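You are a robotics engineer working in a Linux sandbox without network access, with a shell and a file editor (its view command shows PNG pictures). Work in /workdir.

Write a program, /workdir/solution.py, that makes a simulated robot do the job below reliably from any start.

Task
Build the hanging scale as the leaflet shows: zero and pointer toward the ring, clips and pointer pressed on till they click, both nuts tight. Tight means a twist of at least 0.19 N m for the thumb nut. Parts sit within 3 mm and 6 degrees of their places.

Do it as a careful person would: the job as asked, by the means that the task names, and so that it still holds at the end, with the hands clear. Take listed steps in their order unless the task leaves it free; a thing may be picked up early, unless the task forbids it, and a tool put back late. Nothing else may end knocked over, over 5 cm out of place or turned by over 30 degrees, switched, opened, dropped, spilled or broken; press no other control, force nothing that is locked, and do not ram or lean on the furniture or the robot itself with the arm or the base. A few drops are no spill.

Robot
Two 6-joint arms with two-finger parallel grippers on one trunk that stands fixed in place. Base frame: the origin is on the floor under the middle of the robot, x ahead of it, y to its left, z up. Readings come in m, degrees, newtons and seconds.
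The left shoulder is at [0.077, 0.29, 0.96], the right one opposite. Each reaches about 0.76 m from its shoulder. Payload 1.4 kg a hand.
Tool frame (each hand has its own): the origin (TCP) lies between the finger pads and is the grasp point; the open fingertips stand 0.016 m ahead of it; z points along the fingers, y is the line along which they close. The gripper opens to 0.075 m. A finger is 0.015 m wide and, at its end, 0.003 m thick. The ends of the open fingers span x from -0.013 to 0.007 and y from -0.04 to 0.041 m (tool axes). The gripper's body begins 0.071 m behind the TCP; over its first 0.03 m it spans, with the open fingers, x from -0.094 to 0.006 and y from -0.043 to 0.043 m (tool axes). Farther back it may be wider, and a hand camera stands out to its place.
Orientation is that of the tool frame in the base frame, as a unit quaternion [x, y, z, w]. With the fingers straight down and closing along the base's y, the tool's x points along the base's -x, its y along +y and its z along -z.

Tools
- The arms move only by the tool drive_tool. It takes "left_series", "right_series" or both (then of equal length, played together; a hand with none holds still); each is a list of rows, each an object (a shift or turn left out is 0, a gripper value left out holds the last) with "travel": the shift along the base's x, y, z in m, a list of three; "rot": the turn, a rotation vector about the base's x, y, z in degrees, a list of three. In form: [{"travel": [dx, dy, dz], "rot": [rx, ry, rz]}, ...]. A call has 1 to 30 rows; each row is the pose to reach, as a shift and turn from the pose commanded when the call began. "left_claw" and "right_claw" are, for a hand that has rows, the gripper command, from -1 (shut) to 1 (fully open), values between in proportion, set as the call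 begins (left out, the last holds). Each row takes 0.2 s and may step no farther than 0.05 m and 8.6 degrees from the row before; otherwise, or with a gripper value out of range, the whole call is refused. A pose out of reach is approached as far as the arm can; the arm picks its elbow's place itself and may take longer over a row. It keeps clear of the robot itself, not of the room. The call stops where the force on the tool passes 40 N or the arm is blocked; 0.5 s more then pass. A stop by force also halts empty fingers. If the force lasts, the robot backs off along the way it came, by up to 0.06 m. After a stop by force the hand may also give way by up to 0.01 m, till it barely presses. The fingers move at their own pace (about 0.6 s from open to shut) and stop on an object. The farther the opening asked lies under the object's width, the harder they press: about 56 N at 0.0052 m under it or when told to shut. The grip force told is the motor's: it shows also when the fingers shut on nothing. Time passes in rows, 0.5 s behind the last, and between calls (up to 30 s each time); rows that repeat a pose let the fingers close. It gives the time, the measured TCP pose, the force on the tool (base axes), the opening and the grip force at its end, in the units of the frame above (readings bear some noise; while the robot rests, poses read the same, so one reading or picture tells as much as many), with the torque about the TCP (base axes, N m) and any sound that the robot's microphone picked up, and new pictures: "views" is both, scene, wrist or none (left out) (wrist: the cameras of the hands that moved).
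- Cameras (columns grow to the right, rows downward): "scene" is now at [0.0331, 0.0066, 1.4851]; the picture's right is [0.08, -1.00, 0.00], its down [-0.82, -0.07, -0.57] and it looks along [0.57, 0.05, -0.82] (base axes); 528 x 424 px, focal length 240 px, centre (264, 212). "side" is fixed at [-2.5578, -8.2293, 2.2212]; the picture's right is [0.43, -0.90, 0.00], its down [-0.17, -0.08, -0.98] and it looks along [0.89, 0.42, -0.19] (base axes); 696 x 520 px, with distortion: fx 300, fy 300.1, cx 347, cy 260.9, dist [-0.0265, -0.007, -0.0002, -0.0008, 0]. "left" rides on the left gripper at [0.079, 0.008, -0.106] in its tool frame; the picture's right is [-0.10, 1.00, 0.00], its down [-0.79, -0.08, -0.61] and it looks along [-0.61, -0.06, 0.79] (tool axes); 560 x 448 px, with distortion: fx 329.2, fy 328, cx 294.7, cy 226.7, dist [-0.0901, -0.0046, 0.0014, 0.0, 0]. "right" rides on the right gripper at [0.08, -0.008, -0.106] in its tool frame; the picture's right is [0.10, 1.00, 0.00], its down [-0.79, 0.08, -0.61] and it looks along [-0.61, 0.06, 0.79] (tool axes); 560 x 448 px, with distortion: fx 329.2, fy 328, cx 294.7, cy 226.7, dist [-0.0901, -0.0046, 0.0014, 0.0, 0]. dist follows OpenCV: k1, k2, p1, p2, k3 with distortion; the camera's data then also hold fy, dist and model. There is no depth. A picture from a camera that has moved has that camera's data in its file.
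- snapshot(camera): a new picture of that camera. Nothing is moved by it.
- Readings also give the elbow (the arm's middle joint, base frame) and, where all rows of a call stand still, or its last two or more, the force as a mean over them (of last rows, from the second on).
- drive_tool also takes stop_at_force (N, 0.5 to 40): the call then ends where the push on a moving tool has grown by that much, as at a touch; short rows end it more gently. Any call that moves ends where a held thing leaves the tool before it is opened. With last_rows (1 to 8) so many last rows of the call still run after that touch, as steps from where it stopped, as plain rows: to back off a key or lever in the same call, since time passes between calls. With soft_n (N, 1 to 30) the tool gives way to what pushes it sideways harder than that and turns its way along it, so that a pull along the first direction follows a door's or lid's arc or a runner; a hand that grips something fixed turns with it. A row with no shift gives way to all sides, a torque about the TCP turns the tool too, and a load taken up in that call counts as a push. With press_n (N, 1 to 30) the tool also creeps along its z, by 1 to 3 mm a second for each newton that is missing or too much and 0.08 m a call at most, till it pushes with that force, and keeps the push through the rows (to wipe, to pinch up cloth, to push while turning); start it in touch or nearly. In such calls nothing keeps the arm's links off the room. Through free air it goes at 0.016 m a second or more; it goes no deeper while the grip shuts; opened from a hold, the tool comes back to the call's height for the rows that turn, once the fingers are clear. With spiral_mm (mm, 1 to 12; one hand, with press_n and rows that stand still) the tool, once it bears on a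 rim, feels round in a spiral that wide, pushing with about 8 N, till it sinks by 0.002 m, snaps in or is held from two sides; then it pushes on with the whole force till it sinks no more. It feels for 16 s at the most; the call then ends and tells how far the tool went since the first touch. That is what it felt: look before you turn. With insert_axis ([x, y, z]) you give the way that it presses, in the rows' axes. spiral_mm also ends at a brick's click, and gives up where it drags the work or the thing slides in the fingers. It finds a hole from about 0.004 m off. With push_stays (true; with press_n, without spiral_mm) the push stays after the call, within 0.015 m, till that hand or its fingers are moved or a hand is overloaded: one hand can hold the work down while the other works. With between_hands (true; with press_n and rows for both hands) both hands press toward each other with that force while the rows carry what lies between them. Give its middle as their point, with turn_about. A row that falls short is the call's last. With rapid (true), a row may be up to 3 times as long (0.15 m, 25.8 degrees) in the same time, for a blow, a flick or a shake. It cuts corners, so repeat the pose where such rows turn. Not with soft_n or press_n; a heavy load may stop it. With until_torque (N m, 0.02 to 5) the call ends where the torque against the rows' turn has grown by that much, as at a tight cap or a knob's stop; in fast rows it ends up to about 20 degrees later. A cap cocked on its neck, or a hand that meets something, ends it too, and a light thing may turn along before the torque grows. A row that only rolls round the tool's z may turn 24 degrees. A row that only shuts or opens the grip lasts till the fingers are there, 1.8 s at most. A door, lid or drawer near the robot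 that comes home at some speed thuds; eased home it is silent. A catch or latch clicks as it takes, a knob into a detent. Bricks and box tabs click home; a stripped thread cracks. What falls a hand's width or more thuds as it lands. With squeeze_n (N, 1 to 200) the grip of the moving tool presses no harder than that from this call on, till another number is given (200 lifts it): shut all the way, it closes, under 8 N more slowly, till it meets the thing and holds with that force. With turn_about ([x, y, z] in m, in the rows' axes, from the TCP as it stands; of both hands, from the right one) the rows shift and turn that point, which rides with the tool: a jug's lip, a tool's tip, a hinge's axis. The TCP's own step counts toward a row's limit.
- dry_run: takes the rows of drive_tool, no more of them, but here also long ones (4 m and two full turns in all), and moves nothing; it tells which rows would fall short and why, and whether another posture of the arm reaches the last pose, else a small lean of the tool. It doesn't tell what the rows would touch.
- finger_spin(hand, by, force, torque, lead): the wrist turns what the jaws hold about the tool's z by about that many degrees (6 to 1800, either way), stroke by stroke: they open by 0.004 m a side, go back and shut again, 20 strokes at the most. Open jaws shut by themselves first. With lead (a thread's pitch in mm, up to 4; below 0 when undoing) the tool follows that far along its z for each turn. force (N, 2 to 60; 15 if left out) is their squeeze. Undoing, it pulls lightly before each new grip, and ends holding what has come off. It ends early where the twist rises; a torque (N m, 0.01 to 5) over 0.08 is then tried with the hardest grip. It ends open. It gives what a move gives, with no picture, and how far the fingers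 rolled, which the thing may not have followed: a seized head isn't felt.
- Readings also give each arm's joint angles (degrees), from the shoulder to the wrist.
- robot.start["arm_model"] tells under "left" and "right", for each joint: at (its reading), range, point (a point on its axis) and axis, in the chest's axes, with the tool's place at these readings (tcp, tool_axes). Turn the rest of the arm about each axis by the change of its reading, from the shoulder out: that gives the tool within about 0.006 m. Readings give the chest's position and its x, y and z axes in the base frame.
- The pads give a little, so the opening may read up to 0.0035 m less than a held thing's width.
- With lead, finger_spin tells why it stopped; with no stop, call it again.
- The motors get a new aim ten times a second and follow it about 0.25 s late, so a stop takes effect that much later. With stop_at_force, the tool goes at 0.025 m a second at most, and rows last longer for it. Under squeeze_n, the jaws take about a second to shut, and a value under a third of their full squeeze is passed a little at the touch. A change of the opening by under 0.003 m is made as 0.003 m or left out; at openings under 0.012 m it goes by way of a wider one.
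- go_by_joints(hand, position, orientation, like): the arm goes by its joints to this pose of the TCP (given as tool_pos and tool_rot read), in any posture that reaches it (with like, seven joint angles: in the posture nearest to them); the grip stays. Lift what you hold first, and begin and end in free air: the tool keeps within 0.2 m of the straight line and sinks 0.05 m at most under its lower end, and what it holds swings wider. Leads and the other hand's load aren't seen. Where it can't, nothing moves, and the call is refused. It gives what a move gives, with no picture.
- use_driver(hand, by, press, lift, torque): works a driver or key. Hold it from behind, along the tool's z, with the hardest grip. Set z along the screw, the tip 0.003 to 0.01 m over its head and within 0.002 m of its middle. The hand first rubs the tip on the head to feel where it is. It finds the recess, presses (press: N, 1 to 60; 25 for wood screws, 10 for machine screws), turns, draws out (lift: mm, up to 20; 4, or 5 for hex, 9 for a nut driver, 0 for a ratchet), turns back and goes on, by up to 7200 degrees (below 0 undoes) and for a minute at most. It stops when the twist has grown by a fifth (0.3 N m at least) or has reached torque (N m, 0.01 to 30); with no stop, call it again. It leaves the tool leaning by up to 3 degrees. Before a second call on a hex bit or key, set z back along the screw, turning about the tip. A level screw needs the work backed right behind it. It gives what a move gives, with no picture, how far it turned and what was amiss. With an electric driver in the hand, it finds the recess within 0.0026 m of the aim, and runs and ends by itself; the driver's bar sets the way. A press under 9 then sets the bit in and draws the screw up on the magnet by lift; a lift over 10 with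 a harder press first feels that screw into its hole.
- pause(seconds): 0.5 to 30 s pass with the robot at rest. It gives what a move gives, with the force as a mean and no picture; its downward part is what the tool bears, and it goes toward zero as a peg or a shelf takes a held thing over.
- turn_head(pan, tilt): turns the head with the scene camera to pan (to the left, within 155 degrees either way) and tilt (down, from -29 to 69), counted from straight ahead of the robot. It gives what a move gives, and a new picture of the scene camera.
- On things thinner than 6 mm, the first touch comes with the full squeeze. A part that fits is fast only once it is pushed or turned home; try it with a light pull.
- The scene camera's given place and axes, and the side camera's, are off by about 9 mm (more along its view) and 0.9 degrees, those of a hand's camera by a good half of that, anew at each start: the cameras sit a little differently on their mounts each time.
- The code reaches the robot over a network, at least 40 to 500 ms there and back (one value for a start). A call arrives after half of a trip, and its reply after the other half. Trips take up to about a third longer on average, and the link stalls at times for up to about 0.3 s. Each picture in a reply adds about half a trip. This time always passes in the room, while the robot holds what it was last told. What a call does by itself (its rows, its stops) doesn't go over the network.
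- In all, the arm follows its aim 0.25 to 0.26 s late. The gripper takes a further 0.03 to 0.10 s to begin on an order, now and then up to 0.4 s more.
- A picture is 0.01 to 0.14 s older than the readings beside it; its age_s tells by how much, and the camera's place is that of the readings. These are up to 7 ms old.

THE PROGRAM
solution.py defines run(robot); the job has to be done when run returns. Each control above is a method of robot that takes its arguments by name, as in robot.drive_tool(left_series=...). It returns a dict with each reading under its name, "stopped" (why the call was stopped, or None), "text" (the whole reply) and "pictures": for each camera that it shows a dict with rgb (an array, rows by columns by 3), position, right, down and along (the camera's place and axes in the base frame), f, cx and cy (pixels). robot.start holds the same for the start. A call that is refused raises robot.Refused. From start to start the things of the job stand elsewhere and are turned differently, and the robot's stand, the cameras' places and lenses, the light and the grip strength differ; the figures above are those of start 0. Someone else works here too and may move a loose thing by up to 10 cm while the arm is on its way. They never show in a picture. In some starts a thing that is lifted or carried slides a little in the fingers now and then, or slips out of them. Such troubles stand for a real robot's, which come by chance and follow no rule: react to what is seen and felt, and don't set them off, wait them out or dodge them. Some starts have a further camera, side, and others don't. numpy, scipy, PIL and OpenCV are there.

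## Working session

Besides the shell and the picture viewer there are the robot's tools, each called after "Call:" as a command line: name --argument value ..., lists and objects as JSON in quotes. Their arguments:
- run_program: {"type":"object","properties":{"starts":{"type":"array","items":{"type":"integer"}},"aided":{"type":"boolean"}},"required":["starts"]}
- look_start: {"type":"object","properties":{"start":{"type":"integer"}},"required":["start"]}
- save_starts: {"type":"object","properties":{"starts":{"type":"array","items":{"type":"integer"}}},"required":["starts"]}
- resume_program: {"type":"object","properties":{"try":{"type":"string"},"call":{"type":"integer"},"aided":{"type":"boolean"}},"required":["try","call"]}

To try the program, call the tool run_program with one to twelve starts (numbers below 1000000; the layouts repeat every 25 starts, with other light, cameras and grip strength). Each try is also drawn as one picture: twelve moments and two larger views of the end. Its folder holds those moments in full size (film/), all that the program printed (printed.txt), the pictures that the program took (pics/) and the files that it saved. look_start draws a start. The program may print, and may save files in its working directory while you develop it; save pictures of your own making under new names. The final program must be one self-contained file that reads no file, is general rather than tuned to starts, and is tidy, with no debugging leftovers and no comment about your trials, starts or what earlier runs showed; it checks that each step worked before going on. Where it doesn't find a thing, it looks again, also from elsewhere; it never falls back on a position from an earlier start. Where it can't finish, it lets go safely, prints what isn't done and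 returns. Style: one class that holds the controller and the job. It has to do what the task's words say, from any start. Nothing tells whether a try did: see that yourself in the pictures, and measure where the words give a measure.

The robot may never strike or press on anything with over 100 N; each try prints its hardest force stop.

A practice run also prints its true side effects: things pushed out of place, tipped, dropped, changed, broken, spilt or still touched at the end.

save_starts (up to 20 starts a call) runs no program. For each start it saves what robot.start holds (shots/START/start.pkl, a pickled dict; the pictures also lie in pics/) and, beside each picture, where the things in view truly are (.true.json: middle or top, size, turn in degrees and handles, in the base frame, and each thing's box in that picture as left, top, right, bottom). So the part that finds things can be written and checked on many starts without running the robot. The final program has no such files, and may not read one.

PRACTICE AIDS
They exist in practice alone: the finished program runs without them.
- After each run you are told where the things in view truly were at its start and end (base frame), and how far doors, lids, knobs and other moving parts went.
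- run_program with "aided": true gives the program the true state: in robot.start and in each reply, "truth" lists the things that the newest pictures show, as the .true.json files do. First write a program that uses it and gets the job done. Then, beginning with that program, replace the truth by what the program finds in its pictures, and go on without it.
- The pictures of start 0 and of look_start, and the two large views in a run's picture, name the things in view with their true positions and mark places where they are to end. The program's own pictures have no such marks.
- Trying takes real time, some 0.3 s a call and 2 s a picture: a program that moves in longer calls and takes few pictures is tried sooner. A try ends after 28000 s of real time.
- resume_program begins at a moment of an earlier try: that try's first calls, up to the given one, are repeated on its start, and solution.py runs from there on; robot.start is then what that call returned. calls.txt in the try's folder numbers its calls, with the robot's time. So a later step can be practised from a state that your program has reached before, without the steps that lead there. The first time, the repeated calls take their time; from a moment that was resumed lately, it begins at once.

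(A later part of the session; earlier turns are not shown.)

```bash
cd /workdir && cat src/p3.py src/p4.py
```

```text
# ---------------------------------------------------------------- the arm and its gripper

SHOULDER, UPPER, FORE, WRIST = 0.02, 0.264, 0.2523, 0.074
WRIST_CENTRE = np.array([-0.0437, 0, -0.1665])
TIP = np.array([0.0013, 0, 0.016])
FINGER = np.array([(16, -4, 2.9), (7.3, -12.9, 4.3), (-9.6, -24.3, 7.2), (-52, -53, 24.6)])  # z, back edge, thickness
DOWN = turn('y', 180)
UP = np.array([0, 0, 1.0])


def arm_angles(root, T):
    """For tool poses: the arm's heading, the pitch of its three links, the wrist's swing and roll; and its stretch."""
    X, Z = T[..., :3, 0], T[..., :3, 2]
    W = T[..., :3, 3] + T[..., :3, :3] @ WRIST_CENTRE - root
    out = unit(W * (1, 1, 0))
    side = np.cross(UP, out)
    pitch = np.arctan2(Z[..., 2], (Z * out).sum(-1))
    cos, sin = np.cos(pitch), np.sin(pitch)
    axis = out * sin[..., None] - UP * cos[..., None]
    roll = np.arctan2((np.cross(axis, X) * Z).sum(-1), (axis * X).sum(-1))
    r, h = np.hypot(W[..., 0], W[..., 1]) - SHOULDER - WRIST * cos, W[..., 2] - WRIST * sin
    stretch, slope = np.hypot(r, h), np.arctan2(h, r)
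    upper = slope + np.arccos(np.clip((stretch ** 2 + UPPER ** 2 - FORE ** 2) / (2 * stretch * UPPER), -1, 1))
    fore = slope - np.arccos(np.clip((stretch ** 2 + FORE ** 2 - UPPER ** 2) / (2 * stretch * FORE), -1, 1))
    swing = np.arcsin(np.clip((Z * side).sum(-1), -1, 1))
    return np.stack([np.arctan2(W[..., 1], W[..., 0]), upper, fore, pitch, swing, roll], -1), stretch


def arm_pose(root, q):
    cos, sin = np.cos(q)[..., None], np.sin(q)[..., None]
    out = cos[..., 0, :] * (1, 0, 0) + sin[..., 0, :] * (0, 1, 0)
    upper, fore, link = [out * cos[..., k, :] + UP * sin[..., k, :] for k in (1, 2, 3)]
    side = np.cross(UP, out)
    Z, axis = link * cos[..., 4, :] + side * sin[..., 4, :], np.cross(side, link)
    X = axis * cos[..., 5, :] + np.cross(Z, axis) * sin[..., 5, :]
    R = np.stack([X, np.cross(Z, X), Z], -1)
    return frame(root + SHOULDER * out + UPPER * upper + FORE * fore + WRIST * link - R @ WRIST_CENTRE, R)


def slant(T, way):
    """The angle between a direction in a tool's frame and straight down."""
    return np.degrees(np.arccos(np.clip(-T[..., 2, :3] @ way, -1, 1)))


def finger_solids(hand, opening):
    half, k = opening / MM / 2, 1 if hand == 'left' else -1
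    solids = both_sides(lambda k: [
        hull([(x, k * (half + y), z) for z, back, thick in FINGER[i:i + 2] for x in (6.6, back) for y in (0.2, thick)], 'hand')
        for i in range(3)] + [box(-70, 7, k * half, k * (half + 25), -64, -52, 'hand', False)])
    return solids + [box(-40, 8, k * (half + 25), k * (half - 38), -75, -62, 'hand', False),
                     box(-60, 3, -45, 45, -100, -72, 'hand', False)]


def crate(x0, x1, y0, y1, z0, z1, step):
    """Points on the faces of a box."""
    axes = [np.linspace(a, b, int(np.ceil(abs(b - a) / step)) + 1) for a, b in ((x0, x1), (y0, y1), (z0, z1))]
    p = np.stack(np.meshgrid(*axes), -1).reshape(-1, 3)
    return p[(p[:, :2] == (x0, y0)).any(1) | (p[:, :2] == (x1, y1)).any(1) | (z0 != z1) & ((p[:, 2] == z0) | (p[:, 2] == z1))]


def gripper_points(opening):
    """Points on the fingers, and with some margin on the gripper's body, its camera and the wrist."""
    half, parts = opening / MM / 2, []
    for z in (16, 12, 7, 1, -5, -11, -18, -25, -33, -42, -52):
        back, thick = [np.interp(-z, -FINGER[:, 0], FINGER[:, k]) for k in (1, 2)]
        parts += [crate(back, 6.7, k * half, k * (half + thick), z, z, 5.5 if z > -20 else 8) for k in (1, -1)]
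    wide = max(47, half + 29)
    camera = carry(frame((79, 0, -106)) @ turn('y', -37.6), crate(-14, 14, -23, 23, 2, -27, 14))
    parts += [crate(-97, 10, -wide, wide, -54, -100, 16), camera, crate(10, 62, -8, 8, -100, -100, 14), crate(-95, 8, -60, 60, -135, -200, 40)]
    return np.vstack(parts) * MM


# ---------------------------------------------------------------- heights over the bench

CELL, MAP_CORNER, MAP_SIZE = 1.5 * MM, np.array([-0.2, -0.95]), (900, 1270)


def disc(radius):
    return cv2.getStructuringElement(cv2.MORPH_ELLIPSE, (2 * radius + 1,) * 2)


def height_map(bodies, floor):
    H = np.full(MAP_SIZE, floor, np.float32)
    for block in sorted((carry(T, b) for solids, T in bodies for s in solids for b in s['blocks']), key=lambda b: b[:, 2].max()):
        outline = cv2.convexHull(np.rint((block[:, :2] - MAP_CORNER)[:, ::-1] / CELL * 8).astype(np.int32))
        cv2.fillConvexPoly(H, outline, float(max(block[:, 2].max(), floor)), shift=3)
    return H


def cells(xy):
    ij = ((xy - MAP_CORNER.astype(xy.dtype)) / xy.dtype.type(CELL) + 0.5).astype(np.int32)
    return np.clip(ij[..., 0], 0, MAP_SIZE[0] - 1), np.clip(ij[..., 1], 0, MAP_SIZE[1] - 1)


def clearance(H, poses, points):
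    """For each pose, the least height of its points over a height map."""
    out, points = np.empty(len(poses)), np.c_[points, np.ones(len(points))].astype(np.float32)
    for i in range(0, len(poses), 500):
        p = points @ np.swapaxes(poses[i:i + 500, :3], 1, 2).astype(np.float32)
        out[i:i + 500] = (p[..., 2] - H[cells(p[..., :2])]).min(1)
    return out


def make_grasps(kind):
    """The tool poses, in a part's frame, that pinch it without touching it elsewhere; with their widths and costs."""
    tumbles = kind in ('clip', 'nut')
    pitches = np.arange(-180, 180, 7.5) if tumbles else np.r_[-37.5:46:7.5, 50]
    place = frame((0.5, 0, 0))
    own = height_map([(SHAPES[kind], place)], 0)
    tools, widths, costs = [], [], []
    for x, y, z, line, width, depth, cost in PINCHES[kind]:
        for way in (-90,) if kind in ROUND else (-90, 90):
            G = frame(np.array((x, y, z)) * MM) @ turn('z', line + way) @ turn('y', -pitches) @ DOWN @ frame(UP * depth * MM - TIP)
            if not tumbles:
                sunk = (z - depth) * MM - (G @ (0.0067, 0, 0.016, 1))[:, 2].clip(max=(G @ (-0.004, 0, 0.016, 1))[:, 2])
                G[:, 2, 3] += np.maximum(sunk, 0) * (z < 10)
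            if kind == 'case':
                G = G @ frame((0.004, 0, 0))
            for spare, shift in () if kind in ROUND else ((8, 0),) if kind == 'case' else ((4, -1.5), (4, 1.5), (11, 0)):
                G = G[clearance(own, place @ G, gripper_points((width + spare) * MM) + (shift * MM, 0, 0)) > 0.3 * MM]
            tools.append(G)
            widths += [width * MM] * len(G)
            costs += list(cost + 2.5 * (inv(G)[:, 0, 3] < -0.012) * (kind != 'case'))
    return dict(tool=np.vstack(tools), width=np.array(widths), cost=np.array(costs, float))


# ---------------------------------------------------------------- the robot and its job

SIGHT = np.array([-np.sin(19 * DEG), 0, np.cos(19 * DEG)])  # from a hand's camera, clear of the fingertips
LOOKS = np.array([turn('z', way) @ turn('y', -pitch) @ DOWN @ turn('z', roll)
                  for way in range(-90, 91, 15) for pitch in range(-20, 51, 10) for roll in (-50, -25, 0, 25, 50)])
PRODS = np.array([turn('z', way) @ turn('y', -pitch) @ DOWN @ turn('z', roll) for way in range(-45, 46, 15)
                  for pitch in (0, 15, 30, 40, 47, 52, 56, 60) for roll in range(-90, 91, 30)])
JOINT_DOUBT = np.array([0.6, 0.6, 0.6, 3.5, 2, 3]) * DEG
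CHAIN = np.eye(6) + np.pad(np.tril(np.ones((3, 3)), -1), (1, 2))  # a link's pitch takes in the errors of those before it
AHEAD = frame((0.33, 0, 0.05)) @ DOWN  # from an arm's root: about here its readings tell the tool's place best
SHUT, SPARE = 4 * MM, 11 * MM  # the opening for looking, and how much wider than a part the fingers come down
GAZE = unit(np.array([-0.079, 0, 0.116]))  # from a hand's camera to its fingertips
STOPOVER, CLEARING = 4, 3  # the costs of putting a part down on the way, and of moving one out of the way
CHART = MAP_CORNER + CELL * np.stack(np.meshgrid(*[np.arange(1.5, n, 4) for n in MAP_SIZE], indexing='ij'), -1)


class Mishap(Exception):
    """A step went wrong in a way that another try may mend."""


class ScaleBuilder:
    def __init__(self, robot):
        self.robot, self.now, self.heard = robot, robot.start, ''
        self.given_root, self.root, self.given_mount, self.mount, self.finger_fit, self.offsets = {}, {}, {}, {}, {}, {}
        for hand in HANDS:
            joints = robot.start['arm_model'][hand]['point']
            self.root[hand] = self.given_root[hand] = np.array([*joints[0][:2], joints[1][2]]) + robot.start['chest position']
            self.mount[hand] = self.given_mount[hand] = inv(self.read(hand)) @ make_view(robot.start['pictures'][hand])['read']
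            self.offsets[hand] = np.zeros(6)
        self.bench = 0.74  # a bench's usual height, till it is measured
        self.things, self.marks, self.sightings, self.views, self.site = [], [], [], [], None
        self.edge, self.tall, self.home = np.float32(CHART[[0, 0, -1, -1], [0, -1, -1, 0]]), np.zeros(MAP_SIZE, bool), None
        self.top, self.unseen = np.ones((2, *CHART.shape[:2]), bool)
        self.counts = {material: np.zeros(CHART.shape[:2]) for material in ('bench', 'wood', 'paper')}
        self.grasps, self.seats = {kind: make_grasps(kind) for kind in PINCHES}, {}

    # ------------------------------------------------------------ where things are

    def read(self, hand):
        return frame(self.now[hand + '_tool_pos'], Rot.from_quat(self.now[hand + '_tool_rot']).as_matrix())

    def opening(self, hand):
        return self.now[hand + '_grip_width']

    def angles(self, hand, reading):
        return arm_angles(self.given_root[hand], reading)[0]

    def corrected(self, hand, reading):
        return arm_pose(self.root[hand], self.angles(hand, reading) + self.offsets[hand])

    def as_read(self, hand, T):
        return arm_pose(self.given_root[hand], arm_angles(self.root[hand], T)[0] - self.offsets[hand])

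    def tool(self, hand):
        return self.corrected(hand, self.read(hand))

    def add(self, kind, T):
        self.things.append(dict(kind=kind, T=T, hand=None, hold=None, seat=None, misses=0))
        return self.things[-1]

    def all(self, kind):
        return [thing for thing in self.things if thing['kind'] == kind]

    @property
    def case(self):
        return self.all('case')[0]

    def loose(self):
        return [thing for thing in self.things if thing['kind'] in SEATS and thing['seat'] is None]

    def forget(self, thing):
        self.things = [t for t in self.things if t is not thing]

    def pose(self, thing):
        if thing['hand']:
            return self.tool(thing['hand']) @ thing['hold']
        return thing['T'] if thing['seat'] is None else self.pose(self.case) @ thing['seat']

    def carried(self, thing):
        return thing['hand'] or thing['seat'] is not None and self.case['hand']

    def terrain(self, without=()):
        """The heights of all that stands on the bench."""
        standing = [t for t in self.things if not self.carried(t)
                    and not any(t is w or w['kind'] == 'case' and t['seat'] is not None for w in without)]
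        unknown = max([0] + [POINTS[kind][:, 2].max() + 0.008 for kind, n in KIT.items() if len(self.all(kind)) < n])
        H = height_map([(SHAPES[t['kind']], self.pose(t)) for t in standing], self.bench + unknown)
        H[self.tall] = self.bench + 0.25
        return H

    # ------------------------------------------------------------ moving

    def call(self, name, **arguments):
        self.now = getattr(self.robot, name)(**arguments)
        self.heard += ''.join(line for line in self.now['text'].splitlines() if line.startswith('heard'))
        return self.now

    def strain(self, hand, T):
        """How awkward tool poses are for an arm; inf where it can't take them."""
        q, stretch = arm_angles(self.root[hand], T)
        way, upper, fore, pitch, swing, roll = np.moveaxis(np.degrees(q - self.offsets[hand]), -1, 0)
        wrist, roll = np.abs(fore - pitch - 13.8), np.abs(roll)
        can = (stretch < 0.513) & (upper - fore > 14) & (upper - fore < 145) & (wrist < 85) & (roll < 115)
        can &= (np.abs(swing) < 75) & (np.abs(way) < 95)
        cost = sum(np.maximum(x, 0) ** 2 for x in ((stretch - 0.45) / 0.04, (roll - 95) / 18, (wrist - 72) / 12, (0.25 - stretch) / 0.05))
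        return np.where(can, cost, np.inf)

    def within_reach(self, hand, T):
        """Poses drawn in toward the shoulder as far as the elbow needs."""
        q = arm_angles(self.root[hand], T)[0]
        lack = np.maximum(14 * DEG - (q[..., 1] - q[..., 2]), 0) / 2
        q[..., 1] += lack
        q[..., 2] -= lack
        return arm_pose(self.root[hand], q)

    def drive(self, hand, path, opening=None, **options):
        """Leads the tool through true poses. Tells whether it went on to the end."""
        goals = self.as_read(hand, np.array(path))
        if opening is not None:
            options[hand + '_claw'] = float(np.clip(opening / 0.0375 - 1, -1, 1))
        for i in range(0, len(goals), 30):
            steps = gap(self.read(hand), goals[i:i + 30])
            rows = [dict(travel=s[:3].tolist(), rot=np.degrees(s[3:]).tolist()) for s in steps]
            if self.call('drive_tool', **{hand + '_series': rows}, **options)['stopped']:
                return False
        return True

    def straight(self, start, goal, step=0.025):
        x = gap(start, goal)
        n = int(max(length(x[:3]) / step, length(x[3:]) / (5 * DEG))) + 1
        x = np.outer(np.arange(1, n + 1) / n, x)
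        return frame(start[:3, 3] + x[:, :3], Rot.from_rotvec(x[:, 3:]).as_matrix() @ start[:3, :3])

    def swing(self, hand, start, goal, step):
        """A path on which all joints turn evenly."""
        a, b = arm_angles(self.root[hand], np.array([start, goal]))[0]
        fine = arm_pose(self.root[hand], np.linspace(a, b, 41))
        x = gap(fine[:-1], fine[1:])
        rows = np.r_[0, np.cumsum(np.maximum(length(x[:, :3]) / step, length(x[:, 3:]) / (6.5 * DEG)))]
        u = np.interp(np.linspace(0, rows[-1], int(rows[-1]) + 2), rows, np.linspace(0, 1, 41))
        return arm_pose(self.root[hand], a + u[:, None] * (b - a))

    def slide_to(self, hand, goal, step=0.025, **options):
        return self.drive(hand, self.within_reach(hand, self.straight(self.tool(hand), goal, step)), **options)

    def settle(self, hand, goal, close=0.5 * MM, tries=4):
        """Goes straight to a pose, and corrects till the readings agree."""
        for _ in range(tries):
            x = gap(self.tool(hand), goal)
            if length(x[:2]) < close and abs(x[2]) < 1.5 * close and length(x[3:]) < close / 0.06:
                break
            self.slide_to(hand, goal)

    def load(self, hand):
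        """Points of what a hand carries, in its tool's frame."""
        to_tool = inv(self.tool(hand))
        return [carry(to_tool @ self.pose(t), FLESH[t['kind']]) for t in self.things if self.carried(t) == hand]

    def travel(self, hand, goal, opening=None):
        """Goes to a pose through free air: up as far as needed, over, and down."""
        H, start, load = cv2.dilate(self.terrain(), disc(8)), self.tool(hand), self.load(hand)
        points = np.vstack([gripper_points(w) for w in {self.opening(hand), opening or self.opening(hand)}] + load)
        step = 0.022 if load else 0.035
        for level in min(start[2, 3], goal[2, 3]) + np.arange(0, 0.2, 0.012):
            a, b = [raised(T, max(0, level - T[2, 3])) for T in (start, goal)]
            over = self.swing(hand, *self.within_reach(hand, np.array([a, b])), step)
            if clearance(H, self.swing(hand, over[0], over[-1], 0.008), points).min() > 0.014:
                break
        up = self.straight(start, a, step) if a[2, 3] > start[2, 3] + MM else over[:0]
        down = [b, *self.straight(b, goal, step)] if b[2, 3] > goal[2, 3] + MM else []
        if not self.drive(hand, self.within_reach(hand, np.array([*up, *over, *down, goal])), opening):
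            self.slide_to(hand, raised(self.tool(hand), 0.03))
            raise RuntimeError('the arm met something on its way')

    def park(self, hand, lift=0):
        side = np.sign(self.root[hand][1])
        rest = frame(self.root[hand] + (0.17, side * 0.13, lift)) @ turn('z', side * 35) @ DOWN
        if length(gap(self.tool(hand), rest)[:3]) > 0.025:
            self.travel(hand, rest)

    def make_way(self, hand):
        self.park(HANDS[1 - HANDS.index(hand)])

    # ------------------------------------------------------------ looking

    def look(self, hand):
        """A view from a hand's camera, or from the head's if there is no hand."""
        view = make_view(self.robot.snapshot(camera=hand or 'scene')['pictures'][hand or 'scene'])
        view.update(hand=hand)
        if hand:
            view.update(fingers=finger_solids(hand, self.opening(hand)), reading=view['read'] @ inv(self.given_mount[hand]))
        return view

    def camera(self, view):
        return self.corrected(view['hand'], view['reading']) @ self.mount[view['hand']] if view['hand'] else view['read']

    def scenery(self, view, without=()):
        """All that a view may show, as solids with their poses in the camera's frame. The fingers come first."""
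        to_camera = inv(self.camera(view))
        scene = [(view['fingers'], inv(self.mount[view['hand']]))] if view['hand'] else []
        return scene + [(SHAPES[t['kind']], to_camera @ self.pose(t)) for t in self.things if not any(t is w for w in without)]

    def see(self, view, thing, errors, search=0, guess=None):
        """Fits a thing to a view; errors is what doubt() takes. The pose found is in the base frame."""
        C, T = self.camera(view), self.pose(thing) if guess is None else guess
        seated = [t for t in self.things if t['seat'] is not None] if thing['kind'] == 'case' else []
        solids = SHAPES[thing['kind']] + [s for t in seated for s in moved(SHAPES[t['kind']], t['seat'])]
        found = fit(view, solids, inv(C) @ T, doubt(T, *errors), self.scenery(view, [thing] + seated),
                    (8, 5, 3, 2) if search > 10 else (4, 3, 2), search)
        return dict(found, seen=found['T'], T=C @ found['T'])

    def vantages(self, hand, target, distance):
        """Tool poses from which a hand's camera sees a point, and their costs."""
        way = target - self.root[hand]
        tools = turn('z', np.degrees(np.arctan2(way[1], way[0]))) @ LOOKS
        tools[:, :3, 3] = target - tools[:, :3, :3] @ (self.mount[hand][:3, 3] + distance * SIGHT)
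        cost = self.strain(hand, tools) + 6 * (1 + (tools[:, :3, :3] @ SIGHT)[:, 2])
        tools, cost = tools[np.isfinite(cost)], cost[np.isfinite(cost)]
        free = clearance(cv2.dilate(self.terrain(), disc(12)), tools, gripper_points(SHUT)) > 0.02
        return tools[free], cost[free]

    def look_at(self, hand, target, distance, unlike=(), novelty=1.5):
        """A view of a point with shut fingers, from a posture unlike those of the given views; None if there is none."""
        tools, cost = self.vantages(hand, np.array(target), distance)
        if not len(tools):
            return None
        earlier = [self.angles(hand, view['reading']) for view in unlike if view['hand'] == hand]
        if earlier:
            q = arm_angles(self.root[hand], tools)[0]
            cost = cost - novelty * length((q[:, None] - earlier) * (2, 2, 2, 2, 2, 1)).min(1)
        self.make_way(hand)
        self.travel(hand, tools[cost.argmin()], SHUT)
        return self.look(hand)

    # ------------------------------------------------------------ learning the errors of the arms and cameras

    def find_fingers(self, view):
        """Tells from the open fingers how a hand's camera truly sits."""
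        hand = view['hand']
        given = self.given_mount[hand]
        A = np.kron(np.eye(2), given[:3, :3])
        A[:3, 3:] = np.cross(given[:3, 3], given[:3, :3].T).T
        spread = A @ np.diag(np.square([0.004, 0.004, 0.005, 0.006, 0.006, 0.006])) @ A.T
        found = max((fit(view, view['fingers'], inv(given), spread, (), (10, 6, 4, 3, 2), 40, frame(UP * z) @ inv(given))
                     for z in (-0.008, 0, 0.008)), key=lambda found: found['share'])
        if found['share'] > 0.65:
            self.finger_fit[hand], self.mount[hand] = found, inv(found['T'])
        return hand in self.finger_fit

    def mark_case(self, height):
        """Begins to use the case, where it stands this high over the bench, as a mark to measure the arms by."""
        self.marks.append(dict(height=height, place=np.r_[self.case['T'][:2, 3], heading(self.case['T']) * DEG]))

    def note_case(self, view, found):
        noise = 4 * found['cov'] + doubt(found['T'], 0.8, 0.8, 0.2, 0.2)
        self.sightings.append(dict(hand=view['hand'], q=self.angles(view['hand'], view['reading']), seen=found['seen'],
                                   weight=np.linalg.inv(np.linalg.cholesky(noise)), mark=len(self.marks) - 1))

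    def calibrate(self):
        """Finds the errors of the arms and cameras, the bench's height and the marks that agree with all sightings."""
        side, mark, q, seen, weight = [np.array([HANDS.index(s[k]) if k == 'hand' else s[k] for s in self.sightings])
                                       for k in ('hand', 'mark', 'q', 'seen', 'weight')]
        given, places = np.array([self.given_root[h] for h in HANDS]), np.array([m['place'] for m in self.marks])
        fingers = np.array([self.finger_fit[h]['T'] for h in HANDS])
        slack = np.array([np.linalg.cholesky(2 * self.finger_fit[h]['cov']) for h in HANDS])
        heights, ahead = np.array([m['height'] for m in self.marks]), arm_angles(np.zeros(3), AHEAD)[0]

        def unpack(x):
            arms, place = x[:30].reshape(2, 15), places + x[31:].reshape(-1, 3) * (0.01, 0.01, 0.05)
            offsets, bench = (arms[:, :6] * JOINT_DOUBT) @ CHAIN.T, self.bench + 0.01 * x[30]
            roots = given + AHEAD[:3, 3] - arm_pose(np.zeros(3), ahead + offsets)[:, :3, 3] + 3 * MM * arms[:, 6:9]
            mounts = inv(fingers @ twist((slack @ arms[:, 9:, None])[..., 0]))
            marks = frame(np.c_[place[:, :2], bench + heights]) @ turn('z', np.degrees(place[:, 2]))
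            return offsets, roots, mounts, bench, place, marks

        def misses(x):
            offsets, roots, mounts, _, _, marks = unpack(x)
            miss = untwist(inv(arm_pose(roots[side], q + offsets[side]) @ mounts[side] @ seen) @ marks[mark])
            miss = (weight @ miss[..., None])[..., 0]
            return np.r_[(miss / (1 + (miss ** 2).mean(1, keepdims=True) / 3) ** 0.4).ravel(), x[:30], x[30:] / 10]

        *arms, self.bench, place, marks = unpack(least_squares(misses, np.zeros(31 + places.size), max_nfev=25).x)
        self.offsets, self.root, self.mount = [dict(zip(HANDS, x)) for x in arms]
        self.case['T'] = marks[-1]
        for m, p in zip(self.marks, place):
            m['place'] = p
```

```bash
cd /workdir && cat src/p5.py src/p6.py
```

```text
    # ------------------------------------------------------------ searching the bench

    def on_bench(self, point, margin):
        inward = cv2.pointPolygonTest(self.edge, (float(point[0]), float(point[1])), True)
        return inward > margin and not self.tall[cells(point[:2])]

    def chart(self, view):
        """Notes what a view shows of the bench: its top, its edge, the leaflet on it, and what has been in sight."""
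        p = carry(inv(self.camera(view)), np.c_[CHART.reshape(-1, 2), np.full(CHART[..., 0].size, self.bench)])
        shown = inside(view, p) & (length(p) < (0.65 if view['hand'] else 2))
        if self.scenery(view):
            shown[shown] = ~np.isin(cast(self.scenery(view), unit(p[shown]))[2], [MATERIALS.index('hand'), MATERIALS.index('blue')])
        shown, uv = cv2.erode(shown.reshape(CHART.shape[:2]).astype(np.uint8), disc(1)), project(view, p).reshape(CHART.shape)
        for material, count in self.counts.items():
            count += shown * sample(coloured(view, material).astype(np.float32), uv)
        self.unseen &= ~((shown > 0) & (length(p) < 0.5).reshape(shown.shape))
        green, brown, pale = self.counts.values()
        top = cv2.morphologyEx(np.uint8(green > 0.5 + 2 * (brown + pale)), cv2.MORPH_OPEN, disc(2))
        if top.any():
            self.edge = cv2.convexHull(np.float32(CHART[top > 0]))
            self.top = cv2.fillConvexPoly(0 * top, cv2.convexHull(cv2.findNonZero(top)), 1) > 0
        tall, white = 0 * top, cv2.morphologyEx(np.uint8(self.top & (pale > 0.5 + green)), cv2.MORPH_CLOSE, disc(2))
        for patch in cv2.findContours(cv2.morphologyEx(white, cv2.MORPH_OPEN, disc(4)), cv2.RETR_EXTERNAL, cv2.CHAIN_APPROX_SIMPLE)[0]:
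            if cv2.contourArea(cv2.convexHull(patch)) * (4 * CELL) ** 2 > 0.03:
                cv2.fillConvexPoly(tall, cv2.convexHull(patch), 1)
        self.tall = cv2.resize(tall, MAP_SIZE[::-1], interpolation=cv2.INTER_NEAREST) > 0

    def signs(self, view, material, without):
        """+1 where a view shows a material, -1 where it doesn't, 0 where the fingers or known things of that colour are."""
        mask = coloured(view, material)
        signs, scene = np.where(mask, 1, -1).astype(np.float32), self.scenery(view, without)
        if scene:
            pixels = np.stack(np.meshgrid(np.arange(1.5, mask.shape[1], 4), np.arange(1.5, mask.shape[0], 4)), -1)
            _, _, met, body = cast(scene, rays_at(view, pixels))
            like = [MATERIALS.index(m) for m in ([*GREYS, 'glass'] if material in GREYS else [material]) + ['hand']]
            known = (np.isin(met, like) & (body >= 0)).reshape(pixels.shape[:2]).astype(np.uint8)
            signs[cv2.resize(cv2.dilate(known, disc(1)), mask.shape[::-1], interpolation=cv2.INTER_NEAREST) > 0] = 0
        return signs

    def spot(self, view, kind, ground, without=()):
        """Likely parts of a kind in a view, best first: a score and possible poses. ground: the heights they may lie on."""
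        signs = self.signs(view, MATERIALS[SHAPES[kind][0]['material']], without)
        blobs = cv2.morphologyEx((signs > 0).astype(np.uint8), cv2.MORPH_OPEN, disc(1))
        _, _, boxes, centres = cv2.connectedComponentsWithStats(blobs)
        C, poses, found = self.camera(view), rests(kind, 15 if kind in ROUND else 90 if kind == 'dial' else 7.5), []
        to_camera = inv(C)

        def laid(i, pixel, floor):
            ray = C[:3, :3] @ rays_at(view, pixel)[0]
            point = C[:3, 3] + ray * (floor + middle(kind, poses[i])[2] - C[2, 3]) / min(ray[2], -0.05)
            return frame((*point[:2], floor)) @ poses[i]

        def support(i, pixel, floor):
            for _ in range(2):
                floor = np.percentile(ground[cells(carry(laid(i, pixel, floor), (POINTS[kind] + MIDDLE[kind]) / 2)[:, :2])], 70)
            return floor

        for (_, _, w, h, area), centre in zip(boxes[1:], centres[1:]):
            if area < 30:
                continue
            floor = support(0, centre, self.bench)
            place = middle(kind, laid(0, centre, floor))
            if view['hand'] and length(place - C[:3, 3]) > 0.6 or not self.on_bench(place, -0.012):
                continue
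            if not 0.4 < area / max((stencil(view, kind, to_camera @ laid(0, centre, floor))[0] > 0).sum(), 1) < 4:
                continue
            tried, size = [(0, centre, i) for i in range(len(poses))], max(w, h)
            for part, keep in ((3, 12 if size > 100 else 6), (8, 4), (20, 4)):
                tried = [(*match(view, signs, kind, to_camera @ laid(i, pixel, floor), size // part + 4), i) for _, pixel, i in tried]
                tried.sort(key=lambda t: -t[0])
                tried = [t for n, t in enumerate(tried) if n < keep or kind in ROUND and t[2] < 2]
            if tried[0][0] > 0.4:
                near = [t for t in tried if t[0] > tried[0][0] - 0.2] if kind in ROUND else tried[:1]
                found.append((tried[0][0], [laid(i, pixel, support(i, pixel, floor)) for _, pixel, i in near]))
        return sorted(found, key=lambda f: -f[0])

    def ground(self):
        return height_map([(SHAPES[t['kind']], self.pose(t)) for t in self.things if t['kind'] in ('board', 'cradle')], self.bench)

    def confirm(self, view, thing, poses, ground):
        """The best fit of a part that lies about in one of these poses, flat on the bench or on something else."""
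        kind, fits = thing['kind'], []
        for T in poses:
            heights = ground[cells(carry(T, MIDDLE[kind] + 1.3 * (POINTS[kind] - MIDDLE[kind]))[:, :2])]
            fits.append(self.see(view, thing, (4, 2, 1.5, 5) if np.ptp(heights) < MM else (5, 5, 12, 8), 6, T))
        found = max(fits, key=lambda found: found['count'] * (2 - 1 / max(found['share'], 0.1)) + 5 * (found['T'][2, 2] > 0.9))
        if kind == 'dial':
            zero = find_zero(view, found['seen'])
            return dict(found, share=0) if zero is None else self.see(view, thing, (1, 1, 0.5, 3), 0, self.camera(view) @ zero)
        return found

    def detect(self, kind, view):
        """Adds the missing parts of a kind that a view shows clearly. Gives the places that are worth a closer look."""
        ground, hints = self.ground(), []
        for score, poses in self.spot(view, kind, ground):
            place = middle(kind, poses[0])
            near = kind not in ROUND or length(place - self.camera(view)[:3, 3]) < 0.27
            if score > 0.62 and near and len(self.all(kind)) < KIT[kind] and not self.known(kind, place, 0.014):
                found = self.confirm(view, dict(kind=kind), poses, ground)
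                if found['share'] > 0.5 and score + found['share'] > 1.4:
                    self.add(kind, found['T'])
            hints.append((score, place))
        return hints

    def known(self, kind, point, radius):
        return any(length(point - middle(kind, self.pose(t))) < radius for t in self.all(kind))

    def glance(self, point, distance):
        """A view of a point on the bench by the nearer hand, from a new side; None if it is out of sight."""
        hand = min(HANDS, key=lambda hand: length(point - self.root[hand]))
        before = [view for view in self.views if length(view.get('target', 9) - point) < 0.05]
        view = self.look_at(hand, point, distance, before, 5)
        self.unseen &= length(CHART - point[:2]) > 0.04
        if view:
            self.views.append(dict(view, target=point))
            self.chart(self.views[-1])
            return self.views[-1]

    def blind_spot(self):
        """The middle of the largest patch of the bench in reach that hasn't been in sight, and how large it is (0 to 1)."""
        reach = np.min([length(CHART - self.root[hand][:2]) for hand in HANDS], 0) < 0.77
        blind = self.unseen & self.top & reach & ~self.tall[cells(CHART)]
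        amount = cv2.GaussianBlur(np.float32(blind), (0, 0), 11) * cv2.erode(np.uint8(blind), disc(1))
        return np.r_[CHART.reshape(-1, 2)[amount.argmax()], self.bench], amount.max()

    def find(self, kind):
        """Looks about till all parts of a kind are known: first where something like them showed, then where nothing has."""
        views, hints, tried, rounds = list(self.views), [], [], 0
        while len(self.all(kind)) < KIT[kind]:
            hints = [(score, p) for score, p in hints if not self.known(kind, p, 0.03)
                     and sum(length(p - q) < 0.03 for q in tried) < 1 + (score > 0.7) + rounds]
            (score, hint), (point, amount) = max(hints, key=lambda h: h[0], default=(0, None)), self.blind_spot()
            if score > 0.8 or not views and hints and (score > 0.55 or amount < 0.1):
                views.append(self.glance(hint, 0.2 + 0.5 * np.ptp(POINTS[kind], axis=0).max()))
                tried.append(hint)
            elif not views and amount > 0.01:
                views.append(self.glance(point, 0.27))
            elif not views and rounds < 2:
                rounds, self.unseen[:] = rounds + 1, True
            elif not views:
                raise RuntimeError(f'no {kind} found')
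            view = views.pop() if views else None
            hints += self.detect(kind, view) if view else []

    def find_case(self):
        """Finds the case in its cradle roughly, with the head's camera or else with a hand's."""
        ground = np.full(MAP_SIZE, self.bench + CRADLE)
        for pan, tilt, y in ((0, 50, None), (0, 42, None), (0, 0, 0.1), (0, 0, -0.1), (25, 48, None), (-25, 48, None), (0, 0, 0.3)):
            if y is None:
                self.call('turn_head', pan=pan, tilt=tilt)
                view = self.look(None)
                self.chart(view)
            else:
                view = self.glance(np.array([0.58, y, self.bench]), 0.38)
            found = self.spot(view, 'case', ground) if view else []
            if found and found[0][0] > 0.6:
                self.add('case', found[0][1][0])
                self.add('cradle', None)['seat'] = frame(-CRADLE * UP)
                return
        raise RuntimeError('no case found')

    def measure_arm(self, hand, count):
        """Looks at the case from several postures of an arm and calibrates by them."""
        views = []
        for distance in (0.3, 0.22, 0.34, 0.25) * 3:
            view = self.look_at(hand, carry(self.case['T'], (0, 0, 0.03)), distance, views, 4)
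            if view is None:
                continue
            views.append(view)
            found = self.see(view, self.case, (8, 8, 2, 2), 25)
            for spin in (0, 7, -7, 0) if sum(s['hand'] == hand for s in self.sightings) < 2 else ():
                again = self.see(view, self.case, (25, 25, 6, 8), 60, found['T'] @ turn('z', spin))
                found = max(found, again, key=lambda found: found['share'])
            if found['share'] > 0.55 and found['count'] > 200:
                self.note_case(view, found)
                self.calibrate()
                count -= 1
            if count == 0:
                break
        return views

    def face_case(self, views):
        """Tells the ring's side of the case from the hook's by its two pins, which stand at unlike distances."""
        votes = np.zeros(2)
        for view in views:
            seen = self.see(view, self.case, (3, 3, 1, 1), 6)['seen']
            for k, T in enumerate(seen @ turn('z', [0, 180])):
                rest = [(SHAPES['case'][:4] + SHAPES['case'][6:], T)] + self.scenery(view, [self.case])
                votes[k] += fit(view, SHAPES['case'][4:6], T, doubt(T, 0.3, 0.3, 0.1, 0.1), rest, (2,), spacing=1.0)['count']
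        if votes[1] > votes[0]:
            self.marks[-1]['place'][2] += np.pi
            for sighting in self.sightings:
                sighting['seen'] = sighting['seen'] @ turn('z', 180)
            self.calibrate()
        return votes

    def note_bare(self):
        """Notes where nothing but the job's things is on the bench."""
        ours = cv2.dilate(np.uint8(self.terrain()[cells(CHART)] > self.bench + MM), disc(4))
        self.bare = cv2.morphologyEx(ours | (self.counts['bench'] > 0.5) | ~self.top, cv2.MORPH_CLOSE, disc(2)) > 0

    def survey(self):
        """Measures the cameras and the arms, and finds every part."""
        for hand in HANDS:
            for lift in (0, 0.03, -0.03, 0.06):
                self.park(hand, lift)
                if self.find_fingers(self.look(hand)):
                    break
            else:
                raise RuntimeError(f'the {hand} fingers were not made out')
        self.find_case()
        self.mark_case(CRADLE)
        for hand in HANDS:
            self.views += self.measure_arm(hand, 7)
        if min(sum(s['hand'] == hand for s in self.sightings) for hand in HANDS) < 3:
            raise RuntimeError('the case was not made out')
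        self.face_case(self.views)
        self.home = self.case['T']
        self.all('cradle')[0].update(T=raised(self.home, -CRADLE), seat=None)
        for view in self.views:
            self.chart(view)
        while self.blind_spot()[1] > 0.45:
            self.glance(self.blind_spot()[0], 0.36)
        for kind in KIT:
            self.find(kind)
            if kind == 'pinion':
                board = self.all('board')[0]
                board['T'] = board['T'] @ turn('z', 180 * ((inv(board['T']) @ self.all(kind)[0]['T'])[0, 3] < 0))
        self.views = []
        self.note_bare()

    # ------------------------------------------------------------ planning

    def room(self, kind, tools, H, spare):
        """The cost of the gripper's nearness to things, for tool poses (rows) of each grasp (columns); nan: not asked for."""
        cost, widths = np.full(tools.shape[:2], np.inf), self.grasps[kind]['width']
        tight, loose = cv2.dilate(H, disc(1)), cv2.dilate(H, disc(4))
        for width in np.unique(widths):
            points, asked = gripper_points(max(width + spare, 13 * MM)), np.isfinite(tools[..., 0, 0]) & (widths == width)
            asked[asked] = clearance(tight, tools[asked], points) > 0
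            margin = clearance(loose, tools[asked], points - np.outer(points[:, 2] < -0.03, (0, 0, -0.006)))
            cost[asked] = 1.5 * (margin < 0)
        return cost

    def handling(self, kind, poses, H):
        """The cost of taking or leaving a part in these poses, by pose, hand and grasp."""
        tools = poses[:, None] @ self.grasps[kind]['tool']
        cost = np.stack([np.maximum(self.strain(hand, tools), self.strain(hand, raised(tools, 0.02))) for hand in HANDS], 1)
        cost += (np.maximum(slant(tools, GAZE) - 55, 0)[:, None] / 20) ** 2 + self.grasps[kind]['cost'] / 2
        tools[np.isinf(cost).all(1) | (tools[..., 2, 2] > -0.5)] = np.nan
        cost += (np.abs(poses[:, None, None, 1, 3]) - 0.45).clip(0) / 0.1
        return cost + self.room(kind, tools, H, SPARE)[:, None]

    def seat_room(self, kind, seat):
        """The cost, apart from the arms, of each grasp for fitting a part; by its alike poses in the case."""
        place, before = frame((0.5, 0, 0)), ORDER[:[k for k, _ in ORDER].index(kind) + (kind in ('spring', 'clip', 'nut'))]
        H = height_map([(SHAPES['case'], place)] + [(SHAPES[k], place @ SEATS[k][i]) for k, i in before if (k, i) != (kind, seat)], 0)
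        poses = alike(kind, SEATS[kind][seat])
        tools = poses[:, None] @ self.grasps[kind]['tool']
        tilt = slant(tools, UP)
        cost = (np.maximum(slant(tools, GAZE) - 37, 0) / 8) ** 2 + (tilt / 25) ** 2 + self.grasps[kind]['cost'] / 2
        tools[tilt > (1 if kind == 'nut' else 40)] = np.nan
        return poses, cost + self.room(kind, place @ tools, H, 6 * MM)

    def seating(self, kind, seat, cases):
        """The cost of fitting a part, by the case's pose, the part's alike pose, hand and grasp."""
        if (kind, seat) not in self.seats:
            self.seats[kind, seat] = self.seat_room(kind, seat)
        poses, fixed = self.seats[kind, seat]
        i, g = np.nonzero(np.isfinite(fixed))
        tools, cost = cases[:, None] @ (poses[i] @ self.grasps[kind]['tool'][g]), np.full((len(cases), len(poses), 2, fixed.shape[1]), np.inf, np.float32)
        for k, hand in enumerate(HANDS):
            cost[:, i, k, g] = fixed[i, g] + 1.5 * self.strain(hand, raised(tools, 0.025))
        return cost

    def resting(self, thing):
        """A thing's pose, raised if it was seen lower than the bench. A round part is laid exactly on what is under it."""
        kind, T = thing['kind'], thing['T']
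        if kind not in ROUND:
            return raised(T, max(0, self.bench - carry(T, POINTS[kind])[:, 2].min()))
        axis, centre = unit(T[:3, 2] * ((0, 0, 1) if abs(T[2, 2]) > 0.7 else (1, 1, 0))), middle(kind, T)
        T = frame(centre) @ twist(np.r_[0, 0, 0, np.cross(T[:3, 2], axis)]) @ frame(-centre) @ T
        floor = np.median(self.ground()[cells(footprint(kind, T))])
        sunk = floor - carry(T, POINTS[kind])[:, 2].min()
        return raised(T, sunk) if sunk > -7 * MM else thing['T']

    def inward(self):
        """For each square of the chart, how far it lies from the bench's edge."""
        return cv2.distanceTransform(np.uint8(self.top), cv2.DIST_L2, 3) * 4 * CELL

    def reaches(self, xy):
        return np.array([length(xy - self.root[hand][:2]) for hand in HANDS])

    def free_places(self, kind, rest, H, most=14):
        """Poses in which a part can be put down on the bench with room around it, the handiest first."""
        bare = np.uint8(self.bare & (H[cells(CHART)] < self.bench + MM))
        inward, room = self.inward(), cv2.distanceTransform(bare, cv2.DIST_L2, 3) * 4 * CELL
        grid = CHART[::4, ::4][(inward[::4, ::4] > 0.045) & (self.reaches(CHART[::4, ::4]).min(0) < 0.58)]
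        i, j = np.array(cells(grid[:, None] + footprint(kind, rest))) // 4
        free = (room[i, j].min(1) > 0.014) & (inward[i, j].min(1) > 0.02)
        merit = np.minimum(room[i, j].min(1), 0.06) - 0.25 * np.abs(self.reaches(grid).min(0) - 0.4) - 0.3 * (np.abs(grid[:, 1]) - 0.45).clip(0)
        picked = np.zeros((0, 2))
        for xy in grid[free][np.argsort(-merit[free])]:
            if len(picked) < most and (length(picked - xy) > 0.06).all():
                picked = np.vstack([picked, xy])
        return frame(np.c_[picked, np.full(len(picked), self.bench)]) @ rest

    def stopovers(self, kind, H):
        """Poses on the bench where a part can change hands or grasps: each as its alike poses, and their handling costs."""
        H, stops = cv2.dilate(np.maximum(H, height_map([(SITE, self.site)], 0)), disc(2)), []
        for rest in rests(kind, 30)[:1 if kind == 'pinion' else None]:
            poses = np.array([alike(kind, T) for T in self.free_places(kind, rest, H)])
            if len(poses):
                cost = self.handling(kind, poses.reshape(-1, 4, 4), H)
                stops += zip(poses, np.float32(cost).reshape(*poses.shape[:2], *cost.shape[1:]))
        return stops

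    def route(self, thing, final, direct=True):
        """The first move of the best way to the final costs (by hand and grasp): its cost, hand, grasp, and the part's
        pose before and after; the last is None if the move is the final one."""
        kind, H = thing['kind'], self.terrain([thing])
        poses = alike(kind, self.resting(thing))
        first, via, straight = self.handling(kind, poses, H) + thing.get('misses', 0), final + np.inf, final + (0 if direct else np.inf)
        if kind != 'case' and (first + straight).min() > first.min() + final.min() + STOPOVER:
            stops = self.stopovers(kind, H)
            through = np.array([cost.min(0) for _, cost in stops]).reshape(-1, *final.shape)
            for _ in range(3 if kind in ROUND else 2):
                rest = (through + np.minimum(final, via)).min((1, 2)) + STOPOVER
                via = (through + rest[:, None, None]).min(0, initial=np.inf)
        total = first + np.minimum(straight, via)
        i, hand, grasp = np.unravel_index(total.argmin(), total.shape)
        goal = None
        if via[hand, grasp] < straight[hand, grasp]:
            goals, costs = stops[(through[:, hand, grasp] + rest).argmin()]
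            goal = goals[costs[:, hand, grasp].argmin()]
        return total.min(), HANDS[hand], grasp, poses[i], goal

    def in_the_way(self, thing, spots):
        """Whether a loose part lies too near to the scale, for each of some poses of the case."""
        x, y = np.abs((inv(spots) @ np.pad(footprint(thing['kind'], thing['T']), ((0, 0), (0, 2)), constant_values=1).T)[:, :2]).swapaxes(0, 1)
        return ((np.hypot(x, y) < 0.108) | (x < 0.03) & (y < 0.152) | (y < 0.032) & (x < 0.138)).any(1)

    def work_spot(self, steps):
        """The pose of the case on the bench that suits these steps best."""
        loose = self.loose()
        H = self.terrain(loose + [self.case])
        grid = CHART[::2, ::4][self.inward()[::2, ::4] > 0.06]
        grid = grid[(self.reaches(grid).min(0) < 0.52) & (self.reaches(grid).max(0) < 0.7)]
        spots = (frame(np.c_[grid, np.full(len(grid), self.bench)])[:, None] @ turn('z', np.arange(0, 360, 15))).reshape(-1, 4, 4)
        shape = np.vstack([POINTS['case']] + [carry(SEATS[kind][0], POINTS[kind]) for kind in ('hook bar', 'hanger')])
        spots = spots[clearance(cv2.dilate(H, disc(7)), spots, shape[length(shape[:, :2]) > 0.084] + 0.5 * MM * UP) > 0]
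        cost = CLEARING * sum((self.in_the_way(thing, spots) for thing in loose), np.zeros(len(spots)))
        for kind, seat in steps:
            takes = [self.handling(kind, alike(kind, self.resting(t)), H).min(0) for t in loose if t['kind'] == kind]
            take = takes[seat % len(takes)]
            take = np.minimum(take - min(take.min(), 99), STOPOVER + 2)
            for n in range(0, len(spots), 100):
                seating = (self.seating(kind, seat, spots[n:n + 100]) + take).min((1, 2, 3))
                cost[n:n + 100] += np.minimum(seating, 12 if kind == 'nut' and len(steps) > 2 else 99)
        best = np.argsort(cost)[:400]
        cost = cost[best] + (self.handling('case', self.resting(self.case)[None], H) + self.handling('case', spots[best], H)).min((1, 2))
        if not np.isfinite(cost.min(initial=np.inf)):
            raise RuntimeError('there is no place to work at')
        return spots[best[cost.argmin()]]

    def drags(self, thing):
        """Ways to draw a part along under a fingertip: hand, the tool's first and last pose, the part's pose after, cost."""
        kind, T = thing['kind'], self.resting(thing)
        H, own = cv2.dilate(self.terrain([thing]), disc(3)), height_map([(SHAPES[kind], T)], self.bench)
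        points, tips = gripper_points(0), gripper_points(0)[gripper_points(0)[:, 2] > 0.011]
        handles = carry(T, np.unique([p[:3] for p in PINCHES[kind] + HANDLES.get(kind, [])], axis=0) * MM)
        handles[:, 2] = cv2.dilate(own, disc(3))[cells(handles[:, :2])]
        for hand in HANDS:
            for handle in handles[length(handles - self.root[hand]) < 0.8]:
                way = np.degrees(np.arctan2(*(handle - self.root[hand])[1::-1]))
                tools = turn('z', way) @ PRODS
                lows = tips @ np.swapaxes(tools[:, :3, :3], 1, 2)
                low = lows[..., 2] < lows[..., 2].min(1, keepdims=True) + MM
                tools[:, :3, 3] = handle - (lows * low[..., None]).sum(1) / low.sum(1)[:, None]
                cost = self.strain(hand, tools) + (slant(tools, UP) / 45) ** 2
                tools, cost = tools[np.isfinite(cost)], cost[np.isfinite(cost)]
                free = (clearance(H, tools, points) > 0) & (clearance(own, tools, points) > -1.5 * MM)
                order = np.argsort(cost[free])[:12]
                tools, cost = tools[free][order], cost[free][order]
                for angle in np.radians(way + 180 + np.arange(-90, 91, 22.5)) if len(tools) else ():
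                    step, after, at, ok = 0.015 * np.array([np.cos(angle), np.sin(angle), 0]), T, handle, np.ones(len(tools), bool)
                    for n in range(1, 11):
                        after, at, ends = trailed(kind, after, at, step), at + step, frame(n * step) @ tools
                        ok &= np.isfinite(self.strain(hand, ends)) & (clearance(H, ends, points) > 0)
                        if not ok.any() or H[cells(footprint(kind, after))].max() > T[2, 3] + 2 * MM or not self.on_bench(middle(kind, after), 0.06):
                            break
                        if n in (2, 4, 6, 8, 10):
                            yield hand, tools[ok][0], ends[ok][0], after, cost[ok][0] + 0.1 * n
```

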